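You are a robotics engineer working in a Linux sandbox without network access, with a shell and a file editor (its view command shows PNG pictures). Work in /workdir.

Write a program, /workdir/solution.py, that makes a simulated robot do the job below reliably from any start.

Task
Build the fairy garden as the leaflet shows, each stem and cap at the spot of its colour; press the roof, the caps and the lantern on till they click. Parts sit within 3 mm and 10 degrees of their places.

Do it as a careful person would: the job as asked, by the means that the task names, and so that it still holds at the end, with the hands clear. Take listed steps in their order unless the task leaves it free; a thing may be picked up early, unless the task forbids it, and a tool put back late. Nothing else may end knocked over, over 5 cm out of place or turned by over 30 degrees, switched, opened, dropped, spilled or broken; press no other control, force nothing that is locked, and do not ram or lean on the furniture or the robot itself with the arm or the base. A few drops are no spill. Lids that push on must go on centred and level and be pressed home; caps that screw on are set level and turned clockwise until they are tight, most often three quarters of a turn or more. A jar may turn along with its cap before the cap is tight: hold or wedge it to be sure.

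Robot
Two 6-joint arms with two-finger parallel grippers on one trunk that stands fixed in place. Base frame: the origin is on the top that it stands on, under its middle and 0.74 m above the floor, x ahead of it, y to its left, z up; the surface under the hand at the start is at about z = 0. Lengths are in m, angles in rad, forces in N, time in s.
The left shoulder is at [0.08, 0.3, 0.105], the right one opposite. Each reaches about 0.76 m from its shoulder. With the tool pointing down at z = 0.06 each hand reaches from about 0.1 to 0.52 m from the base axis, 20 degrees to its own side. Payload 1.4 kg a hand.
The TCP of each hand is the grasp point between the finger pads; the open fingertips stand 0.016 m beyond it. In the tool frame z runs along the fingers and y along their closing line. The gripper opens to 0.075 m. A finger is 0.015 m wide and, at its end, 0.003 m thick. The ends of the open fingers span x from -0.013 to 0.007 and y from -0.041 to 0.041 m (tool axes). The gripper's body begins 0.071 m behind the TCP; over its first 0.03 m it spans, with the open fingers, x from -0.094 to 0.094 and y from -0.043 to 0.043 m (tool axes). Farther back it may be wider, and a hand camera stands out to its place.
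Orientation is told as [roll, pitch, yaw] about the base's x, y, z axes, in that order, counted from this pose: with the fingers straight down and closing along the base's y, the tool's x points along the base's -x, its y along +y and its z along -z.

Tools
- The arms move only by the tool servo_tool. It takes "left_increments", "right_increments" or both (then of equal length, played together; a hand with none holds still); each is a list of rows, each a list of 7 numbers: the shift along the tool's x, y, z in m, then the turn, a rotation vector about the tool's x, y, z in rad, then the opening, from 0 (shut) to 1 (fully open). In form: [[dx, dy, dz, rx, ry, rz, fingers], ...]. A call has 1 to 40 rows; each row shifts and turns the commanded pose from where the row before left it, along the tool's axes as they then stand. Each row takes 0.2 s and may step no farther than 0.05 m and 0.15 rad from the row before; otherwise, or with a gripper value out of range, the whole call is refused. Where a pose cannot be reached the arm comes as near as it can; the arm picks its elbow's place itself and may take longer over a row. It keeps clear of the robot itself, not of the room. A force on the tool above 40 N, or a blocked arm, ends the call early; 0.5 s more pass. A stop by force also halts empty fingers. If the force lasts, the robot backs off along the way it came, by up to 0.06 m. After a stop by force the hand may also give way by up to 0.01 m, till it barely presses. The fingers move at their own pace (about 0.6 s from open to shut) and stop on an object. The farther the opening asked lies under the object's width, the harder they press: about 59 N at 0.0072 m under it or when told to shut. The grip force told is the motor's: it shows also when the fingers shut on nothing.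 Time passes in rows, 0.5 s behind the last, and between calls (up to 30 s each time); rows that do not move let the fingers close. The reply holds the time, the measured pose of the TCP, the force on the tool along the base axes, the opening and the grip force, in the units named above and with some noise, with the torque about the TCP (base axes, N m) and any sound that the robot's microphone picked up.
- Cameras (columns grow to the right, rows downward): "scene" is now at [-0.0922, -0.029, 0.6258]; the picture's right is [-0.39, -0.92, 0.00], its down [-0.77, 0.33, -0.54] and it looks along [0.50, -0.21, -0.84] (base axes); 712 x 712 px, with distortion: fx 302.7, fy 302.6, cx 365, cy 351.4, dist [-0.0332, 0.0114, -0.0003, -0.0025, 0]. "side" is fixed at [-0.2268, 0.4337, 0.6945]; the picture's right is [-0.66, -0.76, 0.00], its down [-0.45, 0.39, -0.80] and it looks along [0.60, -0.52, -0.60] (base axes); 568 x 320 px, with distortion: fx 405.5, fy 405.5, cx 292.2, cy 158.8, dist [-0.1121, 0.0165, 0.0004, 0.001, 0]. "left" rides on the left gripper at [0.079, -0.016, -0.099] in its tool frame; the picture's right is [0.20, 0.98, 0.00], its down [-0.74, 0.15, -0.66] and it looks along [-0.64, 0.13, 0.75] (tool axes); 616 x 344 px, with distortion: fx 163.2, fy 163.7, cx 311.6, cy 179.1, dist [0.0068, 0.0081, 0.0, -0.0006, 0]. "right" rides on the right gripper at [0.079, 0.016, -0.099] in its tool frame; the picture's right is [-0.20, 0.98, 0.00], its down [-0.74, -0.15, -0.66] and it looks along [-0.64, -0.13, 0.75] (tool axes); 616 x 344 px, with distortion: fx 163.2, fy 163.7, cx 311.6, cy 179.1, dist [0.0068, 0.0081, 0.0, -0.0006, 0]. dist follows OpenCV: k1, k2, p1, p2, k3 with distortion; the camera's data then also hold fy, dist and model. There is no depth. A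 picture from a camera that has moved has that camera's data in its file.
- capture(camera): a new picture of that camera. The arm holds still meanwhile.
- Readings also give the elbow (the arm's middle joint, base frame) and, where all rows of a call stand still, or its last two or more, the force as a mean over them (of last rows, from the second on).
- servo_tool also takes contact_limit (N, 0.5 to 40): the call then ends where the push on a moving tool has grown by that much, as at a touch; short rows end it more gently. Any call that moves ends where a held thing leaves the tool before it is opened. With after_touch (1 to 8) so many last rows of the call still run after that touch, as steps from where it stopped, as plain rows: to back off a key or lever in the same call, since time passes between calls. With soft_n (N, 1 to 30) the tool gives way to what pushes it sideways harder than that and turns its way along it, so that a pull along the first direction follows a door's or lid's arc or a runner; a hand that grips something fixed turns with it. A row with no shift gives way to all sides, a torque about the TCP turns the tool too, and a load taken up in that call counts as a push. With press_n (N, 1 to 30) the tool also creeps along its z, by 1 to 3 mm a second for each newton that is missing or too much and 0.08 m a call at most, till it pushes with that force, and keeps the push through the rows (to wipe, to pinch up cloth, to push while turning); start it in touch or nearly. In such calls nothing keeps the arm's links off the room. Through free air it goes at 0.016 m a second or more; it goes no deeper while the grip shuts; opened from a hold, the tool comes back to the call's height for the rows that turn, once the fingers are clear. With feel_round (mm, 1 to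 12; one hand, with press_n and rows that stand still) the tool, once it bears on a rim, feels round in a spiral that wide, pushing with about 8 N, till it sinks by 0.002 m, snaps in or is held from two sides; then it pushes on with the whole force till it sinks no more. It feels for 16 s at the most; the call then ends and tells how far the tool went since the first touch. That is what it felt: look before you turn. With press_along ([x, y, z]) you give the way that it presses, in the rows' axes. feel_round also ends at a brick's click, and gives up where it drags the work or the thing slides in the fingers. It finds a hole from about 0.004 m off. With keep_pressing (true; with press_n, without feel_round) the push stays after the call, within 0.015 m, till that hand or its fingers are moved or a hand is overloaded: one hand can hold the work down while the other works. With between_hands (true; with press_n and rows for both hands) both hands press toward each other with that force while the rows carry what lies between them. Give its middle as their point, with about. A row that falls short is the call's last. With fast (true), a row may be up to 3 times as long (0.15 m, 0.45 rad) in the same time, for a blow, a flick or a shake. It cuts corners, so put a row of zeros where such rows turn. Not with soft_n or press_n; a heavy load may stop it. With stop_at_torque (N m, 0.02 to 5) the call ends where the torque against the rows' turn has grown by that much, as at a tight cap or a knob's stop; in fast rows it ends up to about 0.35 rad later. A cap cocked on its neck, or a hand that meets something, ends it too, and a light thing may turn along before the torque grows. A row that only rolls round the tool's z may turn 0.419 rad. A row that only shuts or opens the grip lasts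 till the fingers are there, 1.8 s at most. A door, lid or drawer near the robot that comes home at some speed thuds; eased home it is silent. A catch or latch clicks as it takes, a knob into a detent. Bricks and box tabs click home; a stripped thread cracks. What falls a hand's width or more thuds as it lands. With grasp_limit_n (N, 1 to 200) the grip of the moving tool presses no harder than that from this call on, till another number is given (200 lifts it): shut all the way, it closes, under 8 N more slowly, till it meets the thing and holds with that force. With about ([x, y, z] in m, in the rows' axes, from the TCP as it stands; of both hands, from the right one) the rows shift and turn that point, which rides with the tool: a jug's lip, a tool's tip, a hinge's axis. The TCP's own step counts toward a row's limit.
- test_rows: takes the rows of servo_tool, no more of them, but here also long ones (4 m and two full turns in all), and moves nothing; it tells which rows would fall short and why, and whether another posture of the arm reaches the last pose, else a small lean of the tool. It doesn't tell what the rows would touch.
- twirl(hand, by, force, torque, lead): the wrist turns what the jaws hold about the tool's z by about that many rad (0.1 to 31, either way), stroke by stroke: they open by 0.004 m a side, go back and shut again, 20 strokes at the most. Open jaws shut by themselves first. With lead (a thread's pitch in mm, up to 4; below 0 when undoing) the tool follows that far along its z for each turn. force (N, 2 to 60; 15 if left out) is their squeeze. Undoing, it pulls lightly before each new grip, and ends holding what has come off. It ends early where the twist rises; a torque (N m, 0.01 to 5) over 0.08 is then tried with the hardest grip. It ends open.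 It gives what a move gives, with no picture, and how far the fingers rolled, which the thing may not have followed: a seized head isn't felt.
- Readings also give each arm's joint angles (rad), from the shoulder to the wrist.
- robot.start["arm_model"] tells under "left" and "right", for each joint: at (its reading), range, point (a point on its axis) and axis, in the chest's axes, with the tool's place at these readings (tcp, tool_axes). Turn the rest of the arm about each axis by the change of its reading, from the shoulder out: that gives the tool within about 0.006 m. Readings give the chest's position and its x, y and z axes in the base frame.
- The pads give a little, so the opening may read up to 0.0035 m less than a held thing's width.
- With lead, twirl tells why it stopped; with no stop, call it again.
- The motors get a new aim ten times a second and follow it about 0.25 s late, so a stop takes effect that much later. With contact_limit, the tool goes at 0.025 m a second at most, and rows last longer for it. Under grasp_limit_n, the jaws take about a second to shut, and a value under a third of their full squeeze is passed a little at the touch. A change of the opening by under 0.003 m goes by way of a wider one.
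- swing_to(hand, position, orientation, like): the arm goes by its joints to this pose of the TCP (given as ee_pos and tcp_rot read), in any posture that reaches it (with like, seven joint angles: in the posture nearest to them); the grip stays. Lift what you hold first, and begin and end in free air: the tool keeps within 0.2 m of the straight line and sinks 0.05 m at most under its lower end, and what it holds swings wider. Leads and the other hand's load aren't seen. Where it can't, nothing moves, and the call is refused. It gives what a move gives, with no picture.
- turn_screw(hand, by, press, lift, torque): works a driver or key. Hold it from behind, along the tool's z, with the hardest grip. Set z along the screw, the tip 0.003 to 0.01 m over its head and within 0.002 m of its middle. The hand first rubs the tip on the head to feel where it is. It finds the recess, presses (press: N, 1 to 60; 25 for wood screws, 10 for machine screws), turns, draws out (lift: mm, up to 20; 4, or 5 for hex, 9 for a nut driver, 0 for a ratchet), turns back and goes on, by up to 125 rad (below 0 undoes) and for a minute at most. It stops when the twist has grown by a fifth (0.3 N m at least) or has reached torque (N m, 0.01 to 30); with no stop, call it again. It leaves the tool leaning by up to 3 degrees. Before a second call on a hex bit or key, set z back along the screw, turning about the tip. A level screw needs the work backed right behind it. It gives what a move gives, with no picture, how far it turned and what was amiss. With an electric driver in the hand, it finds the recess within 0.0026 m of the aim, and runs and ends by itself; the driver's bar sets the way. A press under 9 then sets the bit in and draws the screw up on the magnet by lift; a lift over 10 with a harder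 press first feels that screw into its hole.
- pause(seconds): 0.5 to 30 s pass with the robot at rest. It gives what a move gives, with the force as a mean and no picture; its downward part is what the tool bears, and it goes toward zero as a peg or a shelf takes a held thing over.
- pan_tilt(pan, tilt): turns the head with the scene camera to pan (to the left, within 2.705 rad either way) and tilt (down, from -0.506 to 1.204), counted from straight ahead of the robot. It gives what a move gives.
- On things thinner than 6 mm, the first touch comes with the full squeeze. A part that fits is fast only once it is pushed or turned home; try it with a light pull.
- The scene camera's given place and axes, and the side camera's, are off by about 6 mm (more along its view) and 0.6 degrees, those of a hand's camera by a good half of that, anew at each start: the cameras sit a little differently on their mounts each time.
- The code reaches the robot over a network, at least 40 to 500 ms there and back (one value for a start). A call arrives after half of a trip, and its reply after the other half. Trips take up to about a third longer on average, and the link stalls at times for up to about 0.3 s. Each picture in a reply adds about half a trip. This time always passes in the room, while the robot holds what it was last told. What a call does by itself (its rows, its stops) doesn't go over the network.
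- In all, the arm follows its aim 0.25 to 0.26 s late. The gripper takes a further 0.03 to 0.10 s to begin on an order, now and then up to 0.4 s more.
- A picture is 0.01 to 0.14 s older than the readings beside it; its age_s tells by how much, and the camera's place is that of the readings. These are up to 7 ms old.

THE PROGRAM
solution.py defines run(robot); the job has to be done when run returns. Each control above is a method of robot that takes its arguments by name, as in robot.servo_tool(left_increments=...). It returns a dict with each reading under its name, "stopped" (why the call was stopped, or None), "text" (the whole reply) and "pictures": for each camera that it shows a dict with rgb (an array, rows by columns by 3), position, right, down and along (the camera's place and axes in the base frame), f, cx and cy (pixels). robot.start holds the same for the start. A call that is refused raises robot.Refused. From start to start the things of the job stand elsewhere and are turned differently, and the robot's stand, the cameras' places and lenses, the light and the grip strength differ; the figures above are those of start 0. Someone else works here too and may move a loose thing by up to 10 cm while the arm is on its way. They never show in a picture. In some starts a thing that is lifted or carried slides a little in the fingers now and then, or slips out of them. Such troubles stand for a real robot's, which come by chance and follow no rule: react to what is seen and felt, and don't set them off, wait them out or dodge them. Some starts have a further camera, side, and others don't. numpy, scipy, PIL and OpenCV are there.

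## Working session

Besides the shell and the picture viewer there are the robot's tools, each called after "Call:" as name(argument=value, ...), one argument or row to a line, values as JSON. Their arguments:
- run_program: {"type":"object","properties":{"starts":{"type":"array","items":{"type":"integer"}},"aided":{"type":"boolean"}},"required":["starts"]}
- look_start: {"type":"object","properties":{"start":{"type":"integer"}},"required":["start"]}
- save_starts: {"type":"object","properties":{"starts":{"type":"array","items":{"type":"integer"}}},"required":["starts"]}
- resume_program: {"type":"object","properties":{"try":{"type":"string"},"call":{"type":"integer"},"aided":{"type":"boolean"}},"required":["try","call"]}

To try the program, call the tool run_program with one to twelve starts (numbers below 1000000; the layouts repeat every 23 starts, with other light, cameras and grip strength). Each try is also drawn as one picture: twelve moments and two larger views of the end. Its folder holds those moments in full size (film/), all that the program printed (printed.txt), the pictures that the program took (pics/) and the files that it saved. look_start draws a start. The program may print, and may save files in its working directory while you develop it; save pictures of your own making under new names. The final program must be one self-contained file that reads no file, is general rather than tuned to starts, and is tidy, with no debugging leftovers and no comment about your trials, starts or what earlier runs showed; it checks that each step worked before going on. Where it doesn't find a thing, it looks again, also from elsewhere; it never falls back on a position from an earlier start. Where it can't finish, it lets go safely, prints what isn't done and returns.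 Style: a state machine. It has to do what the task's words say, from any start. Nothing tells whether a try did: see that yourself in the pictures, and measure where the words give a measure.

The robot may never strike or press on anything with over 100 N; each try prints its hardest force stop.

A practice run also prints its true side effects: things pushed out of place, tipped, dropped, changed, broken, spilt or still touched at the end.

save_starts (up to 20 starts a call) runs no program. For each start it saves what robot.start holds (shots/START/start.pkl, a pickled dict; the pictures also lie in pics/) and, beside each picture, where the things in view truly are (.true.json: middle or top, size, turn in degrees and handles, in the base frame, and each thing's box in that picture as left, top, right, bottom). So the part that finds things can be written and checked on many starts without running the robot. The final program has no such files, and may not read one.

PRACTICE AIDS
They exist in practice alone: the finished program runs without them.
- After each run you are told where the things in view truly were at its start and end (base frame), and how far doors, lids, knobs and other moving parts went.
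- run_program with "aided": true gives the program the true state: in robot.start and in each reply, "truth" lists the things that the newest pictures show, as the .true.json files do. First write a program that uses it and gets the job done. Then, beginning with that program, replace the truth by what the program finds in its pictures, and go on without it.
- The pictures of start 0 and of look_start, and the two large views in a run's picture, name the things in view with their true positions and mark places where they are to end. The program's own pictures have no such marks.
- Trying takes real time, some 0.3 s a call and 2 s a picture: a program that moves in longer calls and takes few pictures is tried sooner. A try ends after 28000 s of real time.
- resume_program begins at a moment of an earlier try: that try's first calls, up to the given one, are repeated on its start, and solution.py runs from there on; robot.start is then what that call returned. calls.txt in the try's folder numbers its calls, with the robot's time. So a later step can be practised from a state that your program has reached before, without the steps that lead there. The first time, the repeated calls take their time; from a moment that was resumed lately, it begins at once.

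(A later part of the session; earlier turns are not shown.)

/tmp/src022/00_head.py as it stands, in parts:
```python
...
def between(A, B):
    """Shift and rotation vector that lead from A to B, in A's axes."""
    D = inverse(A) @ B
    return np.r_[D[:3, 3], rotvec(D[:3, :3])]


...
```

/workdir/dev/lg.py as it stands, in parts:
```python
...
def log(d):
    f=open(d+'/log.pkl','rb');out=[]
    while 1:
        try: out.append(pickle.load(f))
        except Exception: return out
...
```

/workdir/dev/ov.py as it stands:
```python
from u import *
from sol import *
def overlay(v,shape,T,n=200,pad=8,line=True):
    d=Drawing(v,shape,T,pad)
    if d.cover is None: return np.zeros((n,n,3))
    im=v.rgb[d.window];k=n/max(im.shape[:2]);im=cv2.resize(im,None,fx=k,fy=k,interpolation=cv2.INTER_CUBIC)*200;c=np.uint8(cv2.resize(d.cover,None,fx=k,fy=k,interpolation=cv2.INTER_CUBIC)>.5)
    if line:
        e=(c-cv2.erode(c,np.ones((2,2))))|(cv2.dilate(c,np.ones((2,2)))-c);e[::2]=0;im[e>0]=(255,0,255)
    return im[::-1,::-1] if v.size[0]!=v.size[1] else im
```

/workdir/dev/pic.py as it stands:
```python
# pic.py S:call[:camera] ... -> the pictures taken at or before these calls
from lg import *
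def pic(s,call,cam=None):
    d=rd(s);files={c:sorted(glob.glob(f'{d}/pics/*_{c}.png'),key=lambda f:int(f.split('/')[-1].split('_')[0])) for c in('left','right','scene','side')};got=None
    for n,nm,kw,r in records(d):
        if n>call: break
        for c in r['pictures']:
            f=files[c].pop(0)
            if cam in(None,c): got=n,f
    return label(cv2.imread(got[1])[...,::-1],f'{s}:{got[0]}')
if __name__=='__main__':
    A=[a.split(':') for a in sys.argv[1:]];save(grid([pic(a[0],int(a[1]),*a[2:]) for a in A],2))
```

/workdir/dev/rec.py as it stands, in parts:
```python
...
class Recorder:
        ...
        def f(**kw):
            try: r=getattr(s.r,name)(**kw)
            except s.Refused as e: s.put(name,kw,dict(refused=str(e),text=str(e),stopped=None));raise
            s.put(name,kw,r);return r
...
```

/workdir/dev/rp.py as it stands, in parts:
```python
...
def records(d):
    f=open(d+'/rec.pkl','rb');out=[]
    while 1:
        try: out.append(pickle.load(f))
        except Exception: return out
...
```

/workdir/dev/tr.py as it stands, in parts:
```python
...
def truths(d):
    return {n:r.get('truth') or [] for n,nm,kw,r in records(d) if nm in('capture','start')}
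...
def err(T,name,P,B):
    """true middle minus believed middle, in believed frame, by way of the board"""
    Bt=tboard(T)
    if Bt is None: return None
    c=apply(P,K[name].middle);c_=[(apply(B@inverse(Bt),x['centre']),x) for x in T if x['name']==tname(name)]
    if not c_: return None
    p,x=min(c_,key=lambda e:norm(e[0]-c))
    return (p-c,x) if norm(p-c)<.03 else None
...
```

View /workdir/runs/022_start163/film.png

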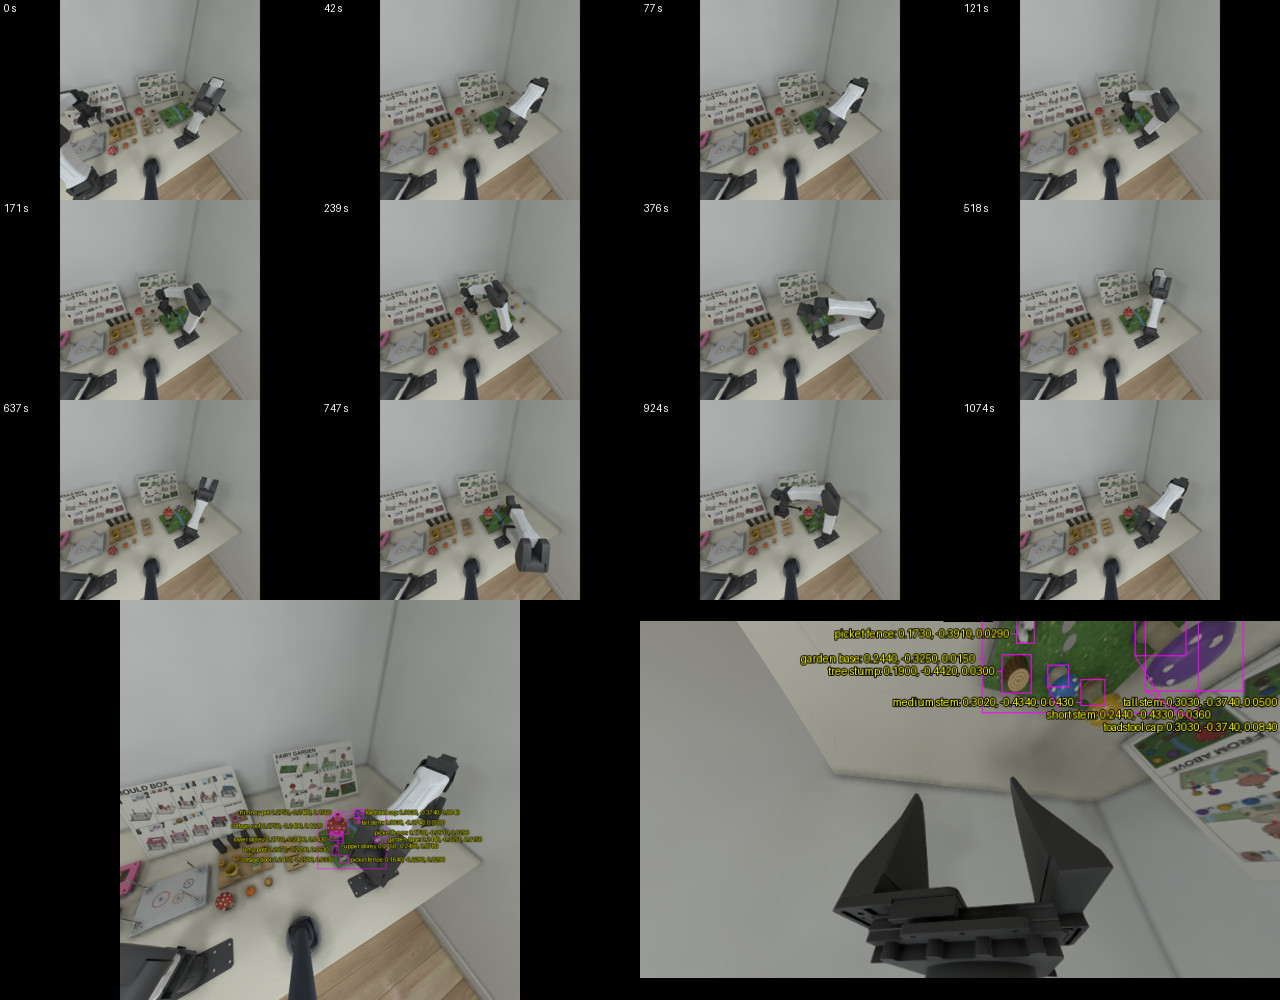

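```bash
cd /workdir/dev; export OMP_NUM_THREADS=1 OPENBLAS_NUM_THREADS=1; cat tr.py; python3 tr.py 173 door 40 125 | cut -c1-120; python3 - <<'EOF'
from lg import *
for d in sorted(glob.glob('/workdir/runs/022_*')):
    L=[e for e in log(d) if e['tag']=='state'];o=[]
    for n,nm,kw,r in records(d):
        who=lambda:[(e['name'] or '')[:6]+':'+e['state'] for e in L if e['call']<n][-1]
        if r.get('heard'): o.append(str(r['heard'])[0]+' '+who())
        m=re.search(r'leant on something, up to (\d+)',r.get('text',''))
        if m: o.append('LEANT %s %s %d'%(m[1],who(),n))
        if d.endswith('173') and 44<n<112:
            for t in r.get('truth') or []:
                if t['name']=='cottage door' and nm=='capture': print(n,{k:v for k,v in t.items() if k not in('name','box')})
    print(d[-3:],o)
EOF
python3 pic.py 173:51:right 173:54:right 173:95:right 173:104:right
```

```text
# believed vs true poses
from lg import *
K={p.name:p for p in sum(kit(),[])}
def tname(n): return NM.get(n,'toadstool cap' if 'cap' in n else n)
def truths(d):
    return {n:r.get('truth') or [] for n,nm,kw,r in records(d) if nm in('capture','start')}
def tboard(T):
    b=[x for x in T if x['name']=='garden base']
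    return flat(*b[0]['centre'][:2],np.radians(b[0]['yaw'])) if b else None
def err(T,name,P,B):
    """true middle minus believed middle, in believed frame, by way of the board"""
    Bt=tboard(T)
    if Bt is None: return None
    c=apply(P,K[name].middle);c_=[(apply(B@inverse(Bt),x['centre']),x) for x in T if x['name']==tname(name)]
    if not c_: return None
    p,x=min(c_,key=lambda e:norm(e[0]-c))
    return (p-c,x) if norm(p-c)<.03 else None
def detail(s,name,a=0,b=1e9):
    d=rd(s);TR=truths(d);B=None;nm=None;L=log(d)
    B=[e for e in L if e['tag']=='sight'][0]['old']
    for e in L:
        t=e['tag']
        if t=='state': nm=e['name']
        if t=='sight' and e['board'] is not None: B=e['board']
        if nm!=name or not a<=e['call']<=b: continue
        if t in('measure','above','verify'):
            r=err(TR.get(e['call'],[]),name,e['T'],B);R=(e['T']@e.get('pinch',np.eye(4)))[:3,:3]
            print(e['call'],t,r and ((r[0]@R*1000).round(1),'tilt',r[1]['tilt']))
        if t=='probe': print(e['call'],'   probe',(e['at']*1000).round(1),e['force'],np.degrees(rotvec(e['part'][:3,:3]@flat(0,0,-yaw_of(e['part']))[:3,:3])).round(1))
if __name__=='__main__': detail(sys.argv[1],sys.argv[2],*map(int,sys.argv[3:]))
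45 above (array([-2.4, -1.7,  2. ]), 'tilt', 0)
51 measure (array([ 1.3, -0.8,  1.9]), 'tilt', 0)
54 measure (array([-0.3, -0.1,  1.3]), 'tilt', 1)
54 measure (array([ 2.2, -0.4, -4.5]), 'tilt', 1)
94 above (array([-2.4, -1.1,  2. ]), 'tilt', 0)
100 measure (array([-3.6, -1.2,  1.8]), 'tilt', 0)
104 measure (array([-5.5, -1.1,  1.9]), 'tilt', 0)
104 measure (array([-2.6, -1.1, -0.3]), 'tilt', 0)
110 measure (array([-5.6, -0.8,  1.8]), 'tilt', 1)
112    probe [-0.1 -0.6  5.5] [-4.4  1.1  3.9] [-1.5 -0.1 -0. ]
113    probe [-1.7 -1.1  4.7] [-4.2  0.1  2.6] [-1.9  0.3  0. ]
124    probe [-1.1 -0.9  4.7] [-5.6  0.4  3.3] [-0.4  0.3  0. ]
125    probe [-2.2 -0.8  4.7] [-6.2 -0.3  4. ] [-0.6  0.7  0. ]
162 ['s roof:press', 's lanter:press', 's purple:press', 's blue c:press', 's yellow:press']
163 ['s roof:press', 's lanter:probe', 's purple:press', 's yellow:press', 's blue c:press']
164 ['s roof:press', 's lanter:probe', 's purple:press', 's yellow:press', 's blue c:press']
165 ['s roof:press', 's lanter:press', 's purple:press', 's yellow:press', 's blue c:press']
166 ['s roof:press', 's lanter:press', 's purple:press', 's yellow:press', 's blue c:press']
167 ['s roof:press', 's lanter:press', 's purple:press', 's yellow:press', 's blue c:press']
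168 ['s roof:press', 's lanter:probe', 's purple:press', 's yellow:press', 's blue c:press']
169 ['s roof:press', 's lanter:press', 's purple:press', 's yellow:press', 's blue c:press']
170 ['s roof:press', 's lanter:press', 's purple:press', 's yellow:press', 's blue c:press']
171 ['s roof:press', 's lanter:press', 's purple:press', 's yellow:press', 's blue c:press']
172 ['s roof:press', 's lanter:press', 's purple:press', 's yellow:press', 's blue c:press']
45 {'centre': [0.108, 0.006, 0.025], 'size': [0.024, 0.005, 0.039], 'yaw': -87.0, 'tilt': 0, 'foot_top_z': [0.005, 0.044]}
51 {'centre': [0.11, 0.006, 0.025], 'size': [0.024, 0.005, 0.039], 'yaw': -87.0, 'tilt': 0, 'foot_top_z': [0.005, 0.044]}
54 {'centre': [0.304, -0.218, 0.097], 'size': [0.024, 0.005, 0.039], 'yaw': -99.0, 'tilt': 1, 'foot_top_z': [0.077, 0.116]}
71 {'centre': [0.381, 0.007, 0.02], 'size': [0.024, 0.005, 0.039], 'yaw': 171.0, 'tilt': 0, 'foot_top_z': [0.0, 0.039]}
76 {'centre': [0.381, 0.007, 0.02], 'size': [0.024, 0.005, 0.039], 'yaw': 171.0, 'tilt': 0, 'foot_top_z': [0.0, 0.039]}
80 {'centre': [0.381, 0.007, 0.02], 'size': [0.024, 0.005, 0.039], 'yaw': 171.0, 'tilt': 0, 'foot_top_z': [0.0, 0.039]}
84 {'centre': [0.381, 0.007, 0.02], 'size': [0.024, 0.005, 0.039], 'yaw': 171.0, 'tilt': 0, 'foot_top_z': [0.0, 0.039]}
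88 {'centre': [0.381, 0.007, 0.02], 'size': [0.024, 0.005, 0.039], 'yaw': 171.0, 'tilt': 0, 'foot_top_z': [0.0, 0.039]}
92 {'centre': [0.381, 0.007, 0.02], 'size': [0.024, 0.005, 0.039], 'yaw': 171.0, 'tilt': 0, 'foot_top_z': [0.0, 0.039]}
94 {'centre': [0.381, 0.007, 0.02], 'size': [0.024, 0.005, 0.039], 'yaw': 171.0, 'tilt': 0, 'foot_top_z': [0.0, 0.039]}
100 {'centre': [0.381, 0.006, 0.02], 'size': [0.024, 0.005, 0.039], 'yaw': 171.0, 'tilt': 0, 'foot_top_z': [0.0, 0.039]}
104 {'centre': [0.305, -0.209, 0.097], 'size': [0.024, 0.005, 0.039], 'yaw': -99.0, 'tilt': 0, 'foot_top_z': [0.078, 0.117]}
110 {'centre': [0.308, -0.211, 0.044], 'size': [0.024, 0.005, 0.039], 'yaw': -99.0, 'tilt': 1, 'foot_top_z': [0.025, 0.064]}
173 ['s roof:probe', 's lanter:press', 's purple:press', 's yellow:press', 's blue c:press']
```

View /workdir/dev/a.png

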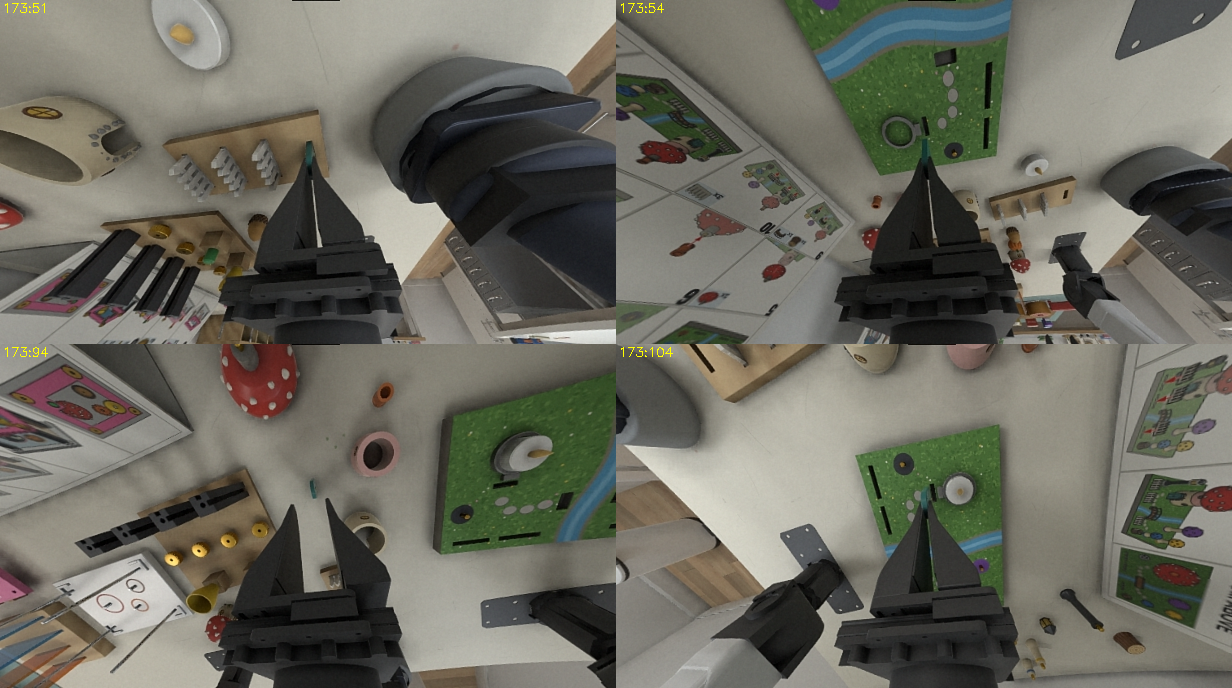

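```bash
cd /workdir/dev; export OMP_NUM_THREADS=1 OPENBLAS_NUM_THREADS=1; cat > t63.py <<'EOF'
from tr import *
N=0
for d in sorted(glob.glob('/workdir/runs/01[89]_*')+glob.glob('/workdir/runs/02*')):
    if not os.path.exists(d+'/log.pkl'): continue
    L=log(d);TR=None;prev=None
    for e in L:
        if e['tag']=='sight' and e['board'] is not None: B=e['board']
        if e['tag']=='measure':
            if e.get('loose'):
                N+=1;a,b=prev,e;s=between(a['T']@a['pinch'],b['T']@a['pinch'])
                if b['quality']>a['quality']+.06:
                    TR=TR or truths(d);f=lambda x:(lambda r:r and ((r[0]@(x['T']@x['pinch'])[:3,:3]*1000).round(1),r[1]['tilt']))(err(TR.get(x['call'],[]),x['name'],x['T'],B))
                    print(d[-3:],e['call'],e['name'],'%.2f %.2f'%(a['quality'],b['quality']),(s[:3]*1000).round(1),np.degrees(s[4]).round(),f(a),f(b))
            prev=e
print(N)
EOF
python3 t63.py
```

```text
129 282 tall stem 1.08 1.15 [ 3.6 -0.3 -3.9] 3.0 (array([ 0.4, -0.4,  4.6]), 0) (array([-3.2, -0.1,  8.3]), 0)
129 313 medium stem 1.10 1.18 [ 2.8 -0.2 -2.9] 4.0 (array([ 0.4, -0.3,  4.9]), 0) (array([-2.4, -0.1,  7.6]), 0)
129 367 medium stem 1.14 1.20 [ 1.  -0.1 -1.2] 2.0 (array([-0.4, -0.5,  5.2]), 0) (array([-1.3, -0.4,  6.3]), 0)
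133 341 short stem 1.17 1.26 [ 1.4 -0.  -1.2] 4.0 (array([ 0.2, -0.3,  4.7]), 1) (array([-1. , -0.3,  5.8]), 1)
143 164 upper storey 0.67 1.04 [-2.1  0.4 -3.5] 7.0 (array([ 0.3,  0.2, -6.6]), 1) (array([ 3.5, -0.2, -2.8]), 1)
149 97 tea light 1.09 1.15 [ 2.2 -0.5 -5.6] 16.0 (array([-2.5,  0.2,  8.4]), 1) (array([-6.8,  0.6, 12.4]), 1)
152 727 short stem 1.34 1.43 [ 0.4 -0.  -0.2] 3.0 (array([ 0.1, -1.1,  4.3]), 0) (array([-0.2, -1. ,  4.4]), 0)
152 1119 fence 1.12 1.35 [-2.7  0.8  3.5] 10.0 (array([-3.8,  0.8,  4.9]), 13) (array([ 0.4, -0. ,  1.4]), 13)
153 788 fence 1.13 1.30 [-1.3  0.4  6.1] 2.0 (array([-3.3, -0.1, 12. ]), 0) (array([-2. , -0.5,  5.9]), 0)
154 447 short stem 1.29 1.38 [ 2.2 -0.1 -2.9] 4.0 (array([3.1, 0.7, 2.9]), 0) (array([0.9, 0.8, 5.8]), 0)
156 93 door 1.20 1.27 [0.2 0.1 2.6] 2.0 (array([-1.4,  0.4,  3. ]), 0) (array([-1.1,  0.3,  0.3]), 0)
164 428 short stem 1.27 1.37 [-0.1 -0.   0.4] 3.0 (array([ 0.4, -0.9,  4.7]), 1) (array([ 0.7, -0.9,  4.3]), 1)
165 332 short stem 1.30 1.36 [-0.1  0.   0.1] 2.0 (array([1.1, 0.8, 4.2]), 1) (array([1.3, 0.7, 4.2]), 1)
166 314 short stem 1.28 1.36 [ 0.7 -0.1 -0.9] 3.0 (array([ 2.2, -0.4,  2.9]), 0) (array([ 1.6, -0.3,  3.8]), 0)
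170 571 fence 1.03 1.09 [-0.4  0.2  1.8] 2.0 (array([-0.6,  0.4,  2.1]), 1) (array([0.1, 0.2, 0.3]), 1)
173 54 door 1.19 1.29 [-1.3  0.3  5.8] 4.0 (array([-0.3, -0.1,  1.3]), 1) (array([ 2.2, -0.4, -4.5]), 1)
173 104 door 0.34 0.70 [-2.2  0.   2.1] 3.0 (array([-5.5, -1.1,  1.9]), 0) (array([-2.6, -1.1, -0.3]), 0)
844
```

```bash
cd /workdir; cat src/00_head.py src/10_board.py src/20_chain.py src/30_view.py
```

```text
"""Builds the fairy garden with two soft arms, guided by the hand cameras.

Poses are 4 x 4 matrices in metres. The kit's tables are in millimetres.
"""
import cv2
import numpy as np
from scipy import ndimage
from scipy.optimize import least_squares, linear_sum_assignment
from scipy.sparse.csgraph import dijkstra
from scipy.spatial.transform import Rotation

MM = 0.001
UP = np.array([0.0, 0.0, 1.0])
TOOL_DOWN = np.diag([-1.0, 1.0, -1.0])


# ---------------------------------------------------------------- geometry

def rot(vector):
    return cv2.Rodrigues(np.asarray(vector, float))[0]


def rotvec(matrix):
    return Rotation.from_matrix(matrix).as_rotvec()


def pose(rotation=None, place=(0.0, 0.0, 0.0)):
    T = np.eye(4)
    if rotation is not None:
        T[:3, :3] = rotation
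    T[:3, 3] = place
    return T


def shift(x=0.0, y=0.0, z=0.0):
    return pose(None, (x, y, z))


def flat(x, y, yaw, z=0.0):
    return pose(rot(UP * yaw), (x, y, z))


def step(six):
    """The pose made of a shift and a rotation vector."""
    return pose(rot(six[3:]), six[:3])


def inverse(T):
    return np.linalg.inv(T)


def between(A, B):
    """Shift and rotation vector that lead from A to B, in A's axes."""
    D = inverse(A) @ B
    return np.r_[D[:3, 3], rotvec(D[:3, :3])]


def apply(T, points):
    return np.asarray(points) @ T[:3, :3].T + T[:3, 3]


def carry(poses, points):
    """The same points as each of many poses puts them."""
    return points @ np.swapaxes(poses[..., :3, :3], -1, -2) + poses[..., None, :3, 3]


def yaw_of(T):
    return np.arctan2(T[..., 1, 0], T[..., 0, 0])


def tilt_of(T):
    return np.arccos(np.clip(T[..., 2, 2], -1, 1))


def tipping(T):
    """The angle by which a pose is tipped about its level x axis."""
    return tilt_of(T) * (1 if T[2, 1] > -0.5 else -1)


def levelled(T, z=0.0):
    return flat(T[0, 3], T[1, 3], yaw_of(T), z)


def wrap(angle, period=2 * np.pi):
    return (angle + period / 2) % period - period / 2


def norm(vectors):
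    return np.linalg.norm(vectors, axis=-1)


def unit(vectors):
    return vectors / (norm(vectors)[..., None] + 1e-12)


def circle(count, start=0.0):
    angles = start + np.arange(count) * 2 * np.pi / count
    return np.c_[np.cos(angles), np.sin(angles)]


def tool_pose(place, roll=0.0, pitch=0.0, yaw=0.0):
    return pose(rot(UP * yaw) @ rot([0, pitch, 0]) @ rot([roll, 0, 0]) @ TOOL_DOWN, place)


# ---------------------------------------------------------------- the garden base

LAWN = 20.0
BOARD_HALF = np.array([140.0, 90.0])
SPOTS = {"black": (-118, -30), "purple": (52, 56), "yellow": (112, 52), "blue": (108, -6), "brown": (114, -60)}
STONES = [(-75, -20), (-64, -34), (-46, -36), (-29, -33), (52, -34), (67, -28), (79, -15)]
COTTAGE = (-75, 36)
DOOR_SLOT = (-75, 1.5)
FENCE_SLOTS = [(-102, -74), (-46, -74), (62, -74)]
BRIDGE_SLOTS = [(-11, -32), (35, -32)]
GREEN = np.array([-0.5, 1.0, -0.5])


def board_outlines():
    """Anticlockwise outlines on the lawn, each with the colour mix that rises outwards."""
    def box(centre, half):
        return centre + np.array([(-1, -1), (1, -1), (1, 1), (-1, 1)]) * half

    y = np.linspace(-BOARD_HALF[1], BOARD_HALF[1], 40)
    x = 12.1 + 7 * np.cos((y - 9.8) / 26.56)
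    outlines = [(box(0, BOARD_HALF - 0.4), -GREEN), (np.r_[np.c_[x + 13.6, y], np.c_[x - 13.6, y][::-1]], GREEN)]
    outlines += [(centre + 13.55 * circle(24), np.array([-0.7, 0.7, 0]) if colour == "yellow" else GREEN)
                 for colour, centre in SPOTS.items()]
    outlines += [(centre + circle(14) * [7.95, 6.4], GREEN) for centre in STONES]
    outlines += [(box(DOOR_SLOT, (12.6, 3.1)), GREEN)]
    outlines += [(box(centre, (22.6, 3.1)), GREEN) for centre in FENCE_SLOTS]
    outlines += [(box(centre, (5.6, 10.6)), GREEN) for centre in BRIDGE_SLOTS]
    return outlines


def board_edges():
    points, directions, mixes, groups = [], [], [], []
    for number, (outline, mix) in enumerate(board_outlines()):
        for side, (a, b) in enumerate(zip(outline, np.roll(outline, -1, axis=0))):
            count = max(1, int(norm(b - a) / 4))
            for share in (np.arange(count) + 0.5) / count:
                point = a + share * (b - a)
                if abs(point[1]) < 89 or not -12 < point[0] < 23:
                    points.append([*point, LAWN])
                    directions.append([*unit(b - a), 0])
                    mixes.append(mix)
                    groups.append(number + 3 if number else side)
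    return np.array(points) * MM, np.array(directions), np.array(mixes), np.array(groups)


BOARD_EDGES = board_edges()


# ---------------------------------------------------------------- arm kinematics

class Chain:
    """The links of one arm as the motors read them, and how the real arm departs from that."""

    ZERO = np.array([0, 0, np.pi / 2, 0, np.pi / 2, 0])
    STIFFNESS = np.array([80, 80, 80, 10, 10, 10])
    # Expected size of each error: foot shift and tilt, joint zeros, sag, play, camera mount.
    SPREAD = np.r_[0.02, 0.02, 0.005, [0.02] * 2, 0.01, 0.015, 0.015, [0.03] * 3,
                   0.002, 0.002, 0.008, 0.008, [0.001] * 6, [0.005] * 3, [0.01] * 3]
    USUAL = np.r_[np.zeros(15), [0.0013] * 6, np.zeros(6)]

    def __init__(self, side, ranges):
        self.sign = sign = 1 if side == "right" else -1
        y = -0.3 * sign
        self.points = np.array([[0.06, y, 0.064], [0.08, y, 0.105], [0.08, y, 0.369],
                                [0.325, y, 0.429], [0.399, y, 0.429], [0.399, y, 0.429]])
        self.axes = np.array([[0, 0, sign], [0, 1, 0], [0, 1, 0], [0, 1, 0],
                              [0, 0, -sign], [sign, 0, 0]], float)
        self.tool = pose(np.array([[0, 0, 1], [0, 1, 0], [-1, 0, 0]]), [0.5652, y, 0.385])
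        self.foot = self.points[0] * [1, 1, 0]
        self.low, self.high = np.delete(np.array(ranges), 2, axis=0).T
        self.skews = [np.cross(np.eye(3), axis) for axis in self.axes]
        self.errors = self.USUAL.copy()
        self.mount, self.frame = np.eye(4), np.eye(4)

    def links(self, q):
        """How each link has moved from the zero posture; q may hold many postures."""
        q = np.asarray(q) - self.ZERO
        T, links = np.eye(4), []
        for i, (K, point) in enumerate(zip(self.skews, self.points)):
            angle = q[..., i, None, None]
            R = np.eye(3) + np.sin(angle) * K + (1 - np.cos(angle)) * (K @ K)
            joint = np.zeros(q.shape[:-1] + (4, 4))
            joint[..., :3, :3], joint[..., :3, 3], joint[..., 3, 3] = R, point - R @ point, 1
            T = T @ joint
            links.append(T)
        return links

    def forward(self, q):
        return self.links(q)[-1] @ self.tool

    def joints(self, q):
        """Place and axis of each joint, and the tool's pose."""
        links = self.links(q)
        places = np.stack([T[..., :3, :3] @ p + T[..., :3, 3] for T, p in zip(links, self.points)], -2)
        axes = np.stack([T[..., :3, :3] @ a for T, a in zip(links, self.axes)], -2)
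        return places, axes, links[-1] @ self.tool

    def jacobian(self, q, point=(0.0, 0.0, 0.0)):
        """Motion of a point of the tool, and the tool's turn, for each joint (base axes)."""
        places, axes, T = self.joints(q)
        return np.vstack([np.cross(axes, apply(T, point) - places).T, axes.T])

    def backward(self, T):
        """Joint angles for poses as read; NaN beyond the arm's length."""
        R = T[..., :3, :3]
        x, y, z = np.moveaxis(T[..., :3, 3] - R @ [0.044, 0, 0.1662] - self.foot, -1, 0)
        swing = np.arctan2(y, x)
        cos, sin = np.cos(swing)[..., None], np.sin(swing)[..., None]
        ahead, across = cos * R[..., 0, :] + sin * R[..., 1, :], cos * R[..., 1, :] - sin * R[..., 0, :]
        pitch, aside = np.arctan2(-R[..., 2, 2], ahead[..., 2]), np.arcsin(np.clip(across[..., 2], -1, 1))
        out, up = np.hypot(x, y) - 0.02 - 0.074 * np.cos(pitch), z - 0.105 + 0.074 * np.sin(pitch)
        upper, fore = 0.264, np.hypot(0.245, 0.06)
        cosine = (out ** 2 + up ** 2 - upper ** 2 - fore ** 2) / (2 * upper * fore)
        bend = np.arccos(np.where(abs(cosine) < 0.98, cosine, np.nan))
        shoulder = np.arctan2(out, up) - np.arctan2(fore * np.sin(bend), upper + fore * cosine)
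        elbow = bend + np.arctan2(0.06, 0.245)
        return np.stack([self.sign * swing, shoulder, elbow, pitch - shoulder - elbow + np.pi / 2,
                         np.pi / 2 - self.sign * aside, self.sign * np.arctan2(across[..., 0], across[..., 1])], -1)

    def margin(self, q):
        """Angle left to the nearest joint stop, or to the arm's full stretch."""
        stretch = 0.5 * (0.98 - np.cos(q[..., 2] - np.arctan2(0.06, 0.245)))
        return np.nan_to_num(np.minimum(np.minimum(q - self.low, self.high - q).min(-1), stretch), nan=-1.0)

    def torques(self, q, force, share=1.0, point=(0.0, 0.0, 0.0)):
        """The joints' torques from a downward force, at this share of the way from the wrist to a point of the tool."""
        places, axes, T = self.joints(q)
        wrist = places[..., 4:5, :]
        levers = wrist + share * (carry(T, np.array([point])) - wrist) - places
        return force * (axes[..., 1] * levers[..., 0] - axes[..., 0] * levers[..., 1])

    def burden(self, q):
        """About the torque that the arm's weight puts on each joint."""
        return self.torques(q, 15, 0.3)

    def pressing(self, q, force, point=(0.0, 0.0, 0.0)):
        """The aims with which the soft joints press a point of the tool straight down."""
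        return q + self.torques(q, force, point=point) / self.STIFFNESS

    def real(self, q, lag=0.0, errors=None):
        """True pose of the arm's stand and true joint angles; lag (-1 to 1) tells which way each joint last moved."""
        e = self.errors if errors is None else errors
        stand = self.frame @ shift(*self.foot) @ step(np.r_[e[:5], 0]) @ shift(*-self.foot)
        return stand, q + e[5:11] + np.r_[0, e[11:15], 0] * self.burden(q) - e[15:21] * lag

    def camera(self, q, lag=0.0, errors=None):
        """True pose of the hand camera."""
        stand, true = self.real(q, lag, errors)
        return stand @ self.forward(true) @ self.mount @ step((self.errors if errors is None else errors)[21:])

    def calibrate(self, sightings, board):
        """Fits the errors to sightings (q, lag, camera in the board's frame, spell).

        The board lies level, somewhere near `board`, and still within each spell.
        The frame is tied to the place that the readings give for a hand straight ahead of the shoulder.
        """
        q, lag, seen, spell = (np.array(column) for column in zip(*sightings))
        _, spell = np.unique(spell, return_inverse=True)
        back, home = inverse(seen), tool_pose([0.4, self.foot[1], 0.11])
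        share = np.eye(spell.max() + 1)[spell]
        share = share @ (share / share.sum(0)).T

        def misfit(scaled):
            cameras = self.camera(q, lag, self.USUAL + scaled * self.SPREAD)
            boards = inverse(board) @ cameras @ back
            turn = rotvec(boards[:, :3, :3])
            mean_turn = share @ turn * UP
            slide = apply(inverse(board), cameras[:, :3, 3]) - Rotation.from_rotvec(mean_turn).apply(seen[:, :3, 3])
            mean_slide = share @ slide * [1, 1, 0]
            gaps = np.c_[(slide - mean_slide) / 0.0005, (turn - mean_turn) / 0.0025]
            gaps /= np.sqrt(np.sqrt(1 + (gaps ** 2).mean(1, keepdims=True) / 2))
            stand, true = self.real(self.backward(home), 0.0, self.USUAL + scaled * self.SPREAD)
            return np.r_[gaps.ravel(), scaled, (stand @ self.forward(true) - self.frame @ home)[:3, 3] / 0.003]

        fit = least_squares(misfit, (self.errors - self.USUAL) / self.SPREAD, max_nfev=12)
        self.errors = self.USUAL + fit.x * self.SPREAD
        return np.sqrt((fit.fun[:6 * len(q)].reshape(-1, 6) ** 2).mean(1))


# ---------------------------------------------------------------- pictures

FAR = 9.0
DAYLIGHT = np.array([0.85, 0.0, 0.0, 0.15])
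CONTRAST = np.array([[0.4, 0.4, 0.4], [1.0, -1.0, 0.0], [0.6, 0.6, -1.2]], np.float32).T


class View:
    """A picture, scaled so that the table is white, with its lens and pose."""

    grids = {}

    def __init__(self, picture, white=None):
        self.rgb = np.asarray(picture["rgb"], np.float32) / 255
        self.focal = np.array([picture["f"], picture.get("fy", picture["f"])])
        self.centre = np.array([picture["cx"], picture["cy"]])
        self.dist = np.array(picture.get("dist", np.zeros(5)), float)
        axes = np.array([picture["right"], picture["down"], picture["along"]]).T
        self.told = pose(Rotation.from_matrix(axes).as_matrix(), picture["position"])
        self.pose = self.told
        self.size = np.array(self.rgb.shape[1::-1])
        self.bare = np.full(self.rgb.shape[:2], FAR, np.float32)
        self.hide([])
        lens = (*self.focal, *self.centre, *self.dist)
        if lens not in self.grids:
            self.grids[lens] = np.float32(self.rays(np.indices(self.size).T))
        self.grid = self.grids[lens]
        self.white = self.table_colour(white)
        self.rgb /= self.white

    def table_colour(self, guess):
        """The colour of the table's top, found near a guess or else near the picture's brightest tones."""
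        if guess is None:
            tones = self.rgb[::4, ::4].reshape(-1, 3)
            guess = np.median(tones[tones.min(1) >= np.percentile(tones.min(1), 70)], axis=0)
        x, y = np.mgrid[0.0:0.5:0.008, -0.5:0.3:0.008].reshape(2, -1)
        points = apply(inverse(self.pose), np.c_[x, y, 0 * x])
        pixels = self.pixels(points)
        pixels = pixels[self.inside(pixels) & (points[:, 2] > 0.03)].astype(int)
        colours = self.rgb[pixels[:, 1], pixels[:, 0]] / guess
        colours = colours[(colours.min(1) > 0.82 * colours.max(1)) & (colours.min(1) > 0.62)]
        if len(colours) < 40:
            return guess
        level = colours.mean(1, keepdims=True)
        return (guess * np.median(colours / level, axis=0) * np.percentile(level, 70)).astype(np.float32)

    def hide(self, clouds):
        """Notes what stands in the way besides the robot: the hull of each cloud of points."""
        self.depth = self.bare.copy()
        for points in sorted((apply(inverse(self.pose), cloud) for cloud in clouds), key=lambda p: -norm(p.mean(0))):
            if points[:, 2].min() > 0.01:
                hull = cv2.convexHull(np.int32(self.pixels(points) * 16))
                cv2.fillConvexPoly(self.depth, hull, float(points[:, 2].mean()), 8, 4)
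        self.depth = np.minimum(self.depth, self.bare)
        self.free = np.float32(self.depth == FAR)

    def pixels(self, points):
        """Pixels of points given in the camera's frame."""
        depth = np.maximum(points[..., 2], 1e-3)
        x, y = points[..., 0] / depth, points[..., 1] / depth
        k1, k2, p1, p2, k3 = self.dist
        r2 = np.minimum(x * x + y * y, 6.0)
        x, y = np.clip(x, -8, 8), np.clip(y, -8, 8)
        radial = 1 + r2 * (k1 + r2 * (k2 + r2 * k3))
        return np.stack([x * radial + 2 * p1 * x * y + p2 * (r2 + 2 * x * x),
                         y * radial + p1 * (r2 + 2 * y * y) + 2 * p2 * x * y], -1) * self.focal + self.centre

    def project(self, points):
        return self.pixels(apply(inverse(self.pose), points))

    def rays(self, pixels):
        """Directions, in the camera's frame and with unit depth, in which pixels look."""
        pixels = np.asarray(pixels, float)
        rays = np.concatenate([(pixels - self.centre) / self.focal, np.ones(pixels.shape[:-1] + (1,))], -1)
        for _ in range(12):
            rays[..., :2] += 0.7 * (pixels - self.pixels(rays)) / self.focal
        return rays

    def inside(self, pixels, border=0):
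        return ((pixels >= border) & (pixels <= self.size - 1 - border)).all(-1)


def sample(image, pixels, border=cv2.BORDER_CONSTANT):
    pixels = np.asarray(pixels, np.float32)
    values = cv2.remap(image, pixels.reshape(len(pixels), -1, 2), None, cv2.INTER_LINEAR, borderMode=border)
    return values.reshape(pixels.shape[:-1] + image.shape[2:])


def blur(image, sigma):
    return cv2.GaussianBlur(image, (0, 0), sigma)


def motion(view, points, origin, axes):
    """Pixel motion of camera-frame points for a shift along, and a turn about, each of the axes."""
    pixels = view.pixels(points)
    lens = np.stack([(view.pixels(points + d * 1e-5) - pixels) / 1e-5 for d in np.eye(3)], -1)
    turns = np.stack([np.cross(axis, points - origin) for axis in axes.T], -1)
    return np.concatenate([lens @ axes, lens @ turns], -1)


def fit_edges(view, T, edges, spread, reaches, free):
    """Moves a model (pose T in the camera's frame) onto the colour steps along its edges.

    edges: points, their directions, the colour mix that rises across each, and the outline that it
    belongs to (an outline may look a little swollen as a whole).
    Returns the pose, its covariance, and the numbers of matched and of visible points.
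    """
    first = T
    swell = np.eye(edges[3].max() + 1)[edges[3]]
    prior = np.eye(6 + swell.shape[1]) / 0.25 ** 2
    prior[:6, :6] = np.linalg.inv(spread)
    result = T, spread, 0, 0
    for reach in reaches:
        points = apply(T, edges[0])
        pixels = view.pixels(points)
        along = view.pixels(points + edges[1] @ T[:3, :3].T * 1e-4) - pixels
        across = unit(along[:, ::-1] * [-1, 1])
        offsets = np.arange(-reach - 2.5, reach + 2.6, 0.5)
        lines = pixels[:, None] + across[:, None] * offsets[:, None]
        shown = (points[:, 2] > 0.02) & (sample(free, lines).min(1) > 0.99)
        if shown.sum() < 12:
            return T, spread, 0, shown.sum()
        points, across = points[shown], across[shown]
        profile = np.einsum("nkc,nc->nk", sample(view.rgb, lines[shown]), edges[2][shown])
        slope = ndimage.gaussian_filter1d(profile, 1.6, axis=1, order=1, mode="nearest")[:, 3:-3]
        best = slope[:, 1:-1].argmax(1) + 1
        left, peak, right = (slope[np.arange(len(best)), best + k] for k in (-1, 0, 1))
        gap = offsets[3:][best] + 0.25 * (left - right) / np.minimum(left + right - 2 * peak, -1e-6)
        trust = (peak >= np.maximum(left, right)) * np.clip((peak - 0.005) / 0.01, 0, 1)
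        gap = np.where(trust > 0, gap, 0)
        J = np.einsum("nc,nck->nk", across, motion(view, points, T[:3, 3], T[:3, :3]))
        J = np.c_[J, swell[shown]]
        drift, change = np.r_[between(first, T), swell[0] * 0], np.zeros(len(prior))
        for scale in np.geomspace(reach / 1.5, max(0.3, reach / 8), 8):
            weight = trust / (1 + ((gap - J @ change) / scale) ** 2) ** 2 / 0.5 ** 2
            information = J.T @ (J * weight[:, None]) + prior
            change = np.linalg.solve(information, J.T @ (weight * gap) - prior @ drift)
        T = T @ step(change[:6])
        matched = (trust > 0.2) & (abs(gap - J @ change) < 0.7)
        result = T, np.linalg.inv(information)[:6, :6], matched.sum(), shown.sum()
    return result
```

```bash
cd /workdir; cat src/40_findboard.py src/42_room.py src/46_body.py
```

```text
def plan_view(view, frame, xs, ys, z, image):
    """An image of the view, redrawn on the grid xs (rows) by ys (columns) of a level plane in a frame."""
    grid = np.stack(np.broadcast_arrays(xs[:, None], ys[None], z), -1)
    points = apply(inverse(view.pose) @ frame, grid)
    return sample(image, np.where(points[..., 2:] > 0.02, view.pixels(points), -9))


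def lawn_share(rgb):
    red, green, blue = cv2.split(rgb)
    return np.clip((green - np.maximum(red, blue)) / (green + 0.05) * 8 - 0.5, 0, 1)


def search_board(view, guess, reach, turns):
    """The board's pose on the table near a guess, by its pattern of green, and how well that fits."""
    cell, rim = 2.0, 14
    half = ((BOARD_HALF + rim) / cell).astype(int)
    lawn = np.zeros(2 * half + 1, np.float32)
    for i, (outline, _) in enumerate(board_outlines()):
        cv2.fillPoly(lawn, [((outline / cell + half)[:, ::-1] * 16).astype(np.int32)], float(i == 0), shift=4)
    lawn = np.where(lawn > 0.5, 0.5, -1.0).astype(np.float32)
    pad = int(reach / MM / cell)
    xs, ys = (np.arange(-n - pad, n + pad + 1) * cell * MM for n in half)
    image = np.dstack([(2 * lawn_share(view.rgb) - 1) * view.free, view.free])
    best = (-np.inf, guess, 0.0)
    for turn in turns:
        frame = guess @ flat(0, 0, turn)
        green, shown = cv2.split(plan_view(view, frame, xs, ys, LAWN * MM, image))
        scores = cv2.matchTemplate(green, lawn, cv2.TM_CCORR)
        i, j = np.unravel_index(scores.argmax(), scores.shape)
        if scores[i, j] > best[0]:
            most = (shown[i:i + len(lawn), j:j + lawn.shape[1]] * abs(lawn)).sum()
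            best = scores[i, j], frame @ shift((i - pad) * cell * MM, (j - pad) * cell * MM), scores[i, j] / (most + 50)
    return best[1:]



# ---------------------------------------------------------------- the room

class Solid:
    """An obstacle: a box that stands on the pose T, swollen sideways by `radius`."""

    def __init__(self, T, half_x, half_y, radius, top, bottom=0.0):
        self.pose = T @ shift(z=(top + bottom) / 2)
        self.back = inverse(self.pose)
        self.half, self.radius = np.array([half_x, half_y, (top - bottom) / 2]), radius
        self.extent = abs(T[:3, :3]) @ (self.half + [radius, radius, 0])

    def distance(self, points):
        x, y, z = np.moveaxis(abs(apply(self.back, points)) - self.half, -1, 0)
        side = np.hypot(np.maximum(x, 0), np.maximum(y, 0)) + np.minimum(np.maximum(x, y), 0) - self.radius
        return np.hypot(np.maximum(side, 0), np.maximum(z, 0)) + np.minimum(np.maximum(side, z), 0)


def distances(points, solids, reach):
    """How far each point lies from the nearest solid, up to `reach` (one value a column)."""
    result = np.tile(reach, (len(points), 1))
    low, high = points.min(0) - reach[:, None], points.max(0) + reach[:, None]
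    for solid in solids:
        near = ((low < solid.pose[:3, 3] + solid.extent) & (high > solid.pose[:3, 3] - solid.extent)).all(1)
        if near.any():
            result[:, near] = np.minimum(result[:, near], solid.distance(points[:, near]))
    return result


ROBOT_BODY = [Solid(shift(), 0, 0, 0.025, 0.7), Solid(shift(), 0, 0, 0.055, 0.05)] + [
    Solid(shift(0.06, y), 0.036, 0.1, 0, 0.02) for y in (-0.3, 0.3)]
KEPT_CLEAR = [Solid(shift(), 0, 0, 0.038, 0.7), Solid(shift(), 0, 0, 0.06, 0.06)] + [
    Solid(shift(0.06, y), 0.024, 0.098, 0.014, 0.059) for y in (-0.3, 0.3)]
POST = [np.c_[0.03 * circle(16), z + np.arange(16) % 2 * 0.05] for z in np.arange(0, 0.3, 0.04)]

LEAFLET_LEAN = pose(rot([0, -1.1, 0]))
LEAFLET_LAWNS = np.array([(220, 152), (202, 45), (198, -58), (194, -160), (118, -50), (118, -150),
                          (35, 154), (34, 52), (40, -50), (44, -150)])


def scan(images, points, weights, xs, ys, yaws):
    """The pose on the table at which the weighted points gather the most from the views' images, and that sum."""
    places = np.stack(np.meshgrid(xs, ys, 0.0), -1).reshape(-1, 1, 3)
    scores = np.sum([[sample(image, view.project(places + apply(flat(0, 0, yaw), points))) @ weights for yaw in yaws]
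                     for view, image in images.items()], 0)
    turn, place = np.unravel_index(scores.argmax(), scores.shape)
    return flat(*places[place, 0, :2], yaws[turn]), scores.max()


def find_leaflet(view, board):
    """The leaning leaflet behind the garden base, found by the lawns that are drawn on it."""
    offsets = np.array([(0, -25), (0, 5), (0, 25), (0, -51), (0, 51), (40, 0)])
    points = apply(LEAFLET_LEAN, np.pad((LEAFLET_LAWNS[:, None] + offsets).reshape(-1, 2), ((0, 0), (0, 1))) * MM)
    weights = np.tile([1, 1, 1, -0.5, -0.5, -2], len(LEAFLET_LAWNS)) / 30
    image = blur(lawn_share(view.rgb), 2) * view.free
    T, span = shift(board[0, 3] + 0.27, board[1, 3]), np.linspace(-1, 1, 25)
    for reach in (0.18, 0.03):
        T, score = scan({view: image}, points, weights, T[0, 3] + span * reach, T[1, 3] + span * reach,
                        yaw_of(T) + span[::2] * 2 * reach)
    return T if score > 0.05 else None


def seams(view):
    """How much darker than its surroundings each pixel is."""
    light = np.log(view.rgb.mean(2) + 0.02)
    darker = np.clip(cv2.medianBlur(np.uint8(np.clip(light * 80 + 200, 0, 255)), 15) / 80 - 2.5 - light, -0.03, 0.1)
    return np.float32(darker * cv2.erode(view.free * (light > -1.0), np.ones((5, 5))))


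def find_wall(views, ys):
    """The wall on the right, found by the dark seam at its foot."""
    T, score = scan({view: seams(view) for view in views}, np.linspace((-0.3, 0, 0), (0.3, 0, 0), 100), np.full(100, 0.01),
                    [0.25], ys, np.linspace(-0.1, 0.1, 21))
    return T if score > 0.015 else None


# ---------------------------------------------------------------- the arm's body

FULL_OPENING = 0.075
FINGERTIPS = np.array([(-6, 0, 16), (6, 0, 16)]) * MM
PAD = np.array([-0.001, 0, 0.01])

# Sections of a finger, from root to tip: z, least and most x, and the inner and outer face's y.
FINGER = np.array([(-68, -90, 8, 3, 22), (-53, -60, 8, 2, 21.5), (-38, -46, 7.5, 1, 14.8), (-15, -32, 7, 0, 5.8),
                   (0, -20, 6.5, 0, 3.6), (13, -8, 6, 0, 1.8), (15.5, -4.5, 4.5, 0, 1.3)])

# Balls that fill the links at the zero posture: link, x, z and radius.
LINK_BALLS = [(1, 80, z, 36) for z in (190, 235, 280, 325)] + [(2, 80, 375, 58), (2, 140, 425, 42)] + [
    (2, x, 429, 33) for x in (190, 235, 280)] + [(2, 325, 429, 42), (3, 360, 470, 34), (3, 399, 500, 38)]


def hand_shape(opening):
    """The fingers and the gripper's body, which hide a part of the hand camera's view."""
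    faces = slab([-82, -40, -5], -101, -66, -43, 43, "finger") + slab([-76, -13], -135, -101, -31, 31, "finger")
    for side in (-1, 1):
        cuts = [np.array([(x, side * (opening / 2 / MM + y), z) for x, y in
                          ((back, inner), (front, inner), (front, outer), (back, outer))])[::side]
                for z, back, front, inner, outer in [(-76, -80, 8, 0, 22), *FINGER]]
        faces += [(np.array([a[i - 1], a[i], b[i], b[i - 1]]), "finger") for a, b in zip(cuts, cuts[1:]) for i in range(4)]
    return Shape(faces)


def hand_balls(opening, sign):
    """Balls (x, y, z, radius) that fill the hand and the room it needs, in the tool's frame."""
    balls = []
    for z in (14, 7, 0, -8, -16, -25, -35, -45, -58):
        back, front, inner, outer = (np.interp(z, FINGER[:, 0], column) for column in FINGER[:, 1:].T)
        radius = max(outer - inner, 3) / 2
        balls += [(x, side * (opening / 2 / MM + inner + radius), z, radius + 2) for side in (-1, 1)
                  for x in np.linspace(back + radius, front - radius, int((front - back) / (8 + radius)) + 2)]
    balls += [(x, y, -79, 16) for x in range(-84, 1, 21) for y in (-33, -11, 11, 33)]
    balls += [(-44, 0, -110, 39), (-44, 0, -150, 39)]
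    balls += [(-91, side * (opening / 2 / MM + 15), -61, 11) for side in (-1, 1)]
    balls += [(86 - 2 * a + 7.4 * b, sign * (17 + 9.8 * a + 1.5 * b), -108 + 6.6 * b, 20) for a in (-1, 1) for b in (-1, 1)]
    return np.array(balls) * MM


class Body:
    """Where the parts of an arm are, and ways for it between obstacles."""

    LIFTS = np.array([(-0.12, 0, 0), (-0.3, 0, 0), (-0.3, 0.15, 0.1), (-0.15, -0.2, 0.15), (-0.6, 0.1, 0.1),
                      (-0.7, 0.5, 0.1), (0, -0.45, 0.1), (-0.45, -0.3, 0.2)])

    def __init__(self, chain):
        self.chain = chain
        self.random = np.random.default_rng(0)

    def balls(self, q, opening, load=None, as_read=False):
        """Middles (one row a posture) and radii of the balls of the links, the hand and what it holds."""
        q = np.reshape(q, (-1, 6))
        stand, true = (np.eye(4), q) if as_read else self.chain.real(q)
        links = self.chain.links(true)
        hand = hand_balls(opening, self.chain.sign)
        hand = hand if load is None else np.r_[hand, load]
        middles = [carry(stand @ links[link], np.array([[x * MM, self.chain.foot[1], z * MM]])) for link, x, z, _ in LINK_BALLS]
        middles.append(carry(stand @ links[-1] @ self.chain.tool, hand[:, :3]))
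        return np.concatenate(middles, 1), np.r_[[(ball[3] + 6) * MM for ball in LINK_BALLS], hand[:, 3]]

    def own_room(self, q, opening):
        """The gap that is left in each posture before the robot stops the hand to keep it off itself."""
        middles, radii = self.balls(np.nan_to_num(q), opening, as_read=True)
        radii[-6:] -= 0.011
        hand, upper = middles[:, len(LINK_BALLS):], unit(middles[:, 1:2] - middles[:, :1])
        offsets = hand - middles[:, :1] + 0.085 * upper
        along = np.clip((offsets * upper).sum(2, keepdims=True), 0, 0.215)
        other = Solid(shift(*self.chain.foot * [1, -1, 1]), 0, 0, 0.066, 0.16)
        gaps = np.minimum.reduce([norm(offsets) - 0.052, norm(offsets - along * upper) - 0.038,
                                  distances(hand, KEPT_CLEAR + [other], radii[len(LINK_BALLS):] + 0.03)])
        return (gaps - radii[len(LINK_BALLS):]).min(1).reshape(np.shape(q)[:-1])

    def room(self, q, solids, opening, load=None, enough=0.03):
        """The least gap round the arm in each posture; -1 where the joints can't get there."""
        shape, q = np.shape(q)[:-1], np.reshape(q, (-1, 6))
        gaps = np.full(len(q), -1.0)
        valid = np.flatnonzero(self.chain.margin(q) > 0.025)
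        for first in range(0, len(valid), 60):
            some = valid[first:first + 60]
            middles, radii = self.balls(q[some], opening, load)
            middles += UP * 0.004
            gap = np.minimum(distances(middles, solids, radii + enough), middles[..., 2]) - radii
            gaps[some] = np.minimum(gap.min(1), self.own_room(q[some], opening))
        return gaps.reshape(shape)

    def route(self, start, goal, solids, opening, load=None, wanted=0.012):
        """Postures that lead from start to goal by straight ways in joint space, or None."""
        lifts = np.pad(self.LIFTS, ((0, 0), (1, 2)))
        nodes = np.r_[[start, goal], start + lifts, goal + lifts, (start + goal) / 2 + lifts]
        nodes = np.r_[nodes, self.random.choice(nodes, 40) + self.random.normal(0, [0.3, 0.2, 0.2, 0.2, 0.3, 0.6], (40, 6))]
        nodes[2:] = np.clip(nodes[2:], self.chain.low + 0.06, self.chain.high - 0.06)
        nodes[0] = np.clip(start, self.chain.low + 0.03, self.chain.high - 0.03)
        gaps = self.room(nodes, solids, opening, load, wanted)
        nodes = nodes[(np.arange(len(nodes)) < 2) | (gaps > 0.8 * wanted)]
        lengths = norm((nodes[:, None] - nodes) * [0.35, 0.35, 0.3, 0.2, 0.17, 0.12])
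        costs, tried = lengths + 0.03, set()
        for _ in range(60):
            total, before = dijkstra(costs, indices=0, return_predecessors=True)
            way = [1]
            while way[0]:
                way.insert(0, before[way[0]])
            new = [edge for edge in zip(way, way[1:]) if edge not in tried]
            if not new:
                return list(nodes[way[1:]]) if total[1] < 100 else None
            for a, b in new:
                shares = np.linspace(0, 1, int(lengths[a, b] / 0.012) + 2)
                need = np.minimum.reduce([wanted + 0 * shares, gaps[0] + 0.2 * shares * lengths[a, b] + (a != 0),
                                          gaps[1] + 0.2 * (1 - shares) * lengths[a, b] + (b != 1)])
                gap = self.room(nodes[a] + shares[:, None] * (nodes[b] - nodes[a]), solids, opening, load, wanted)
                blocked = (gap < np.minimum(need - 0.003, 0.25 * wanted)).any()
                costs[a, b] += 100 * (max((need - gap).max() - 0.001, 0) + blocked)
                tried.add((a, b))
        return None
```

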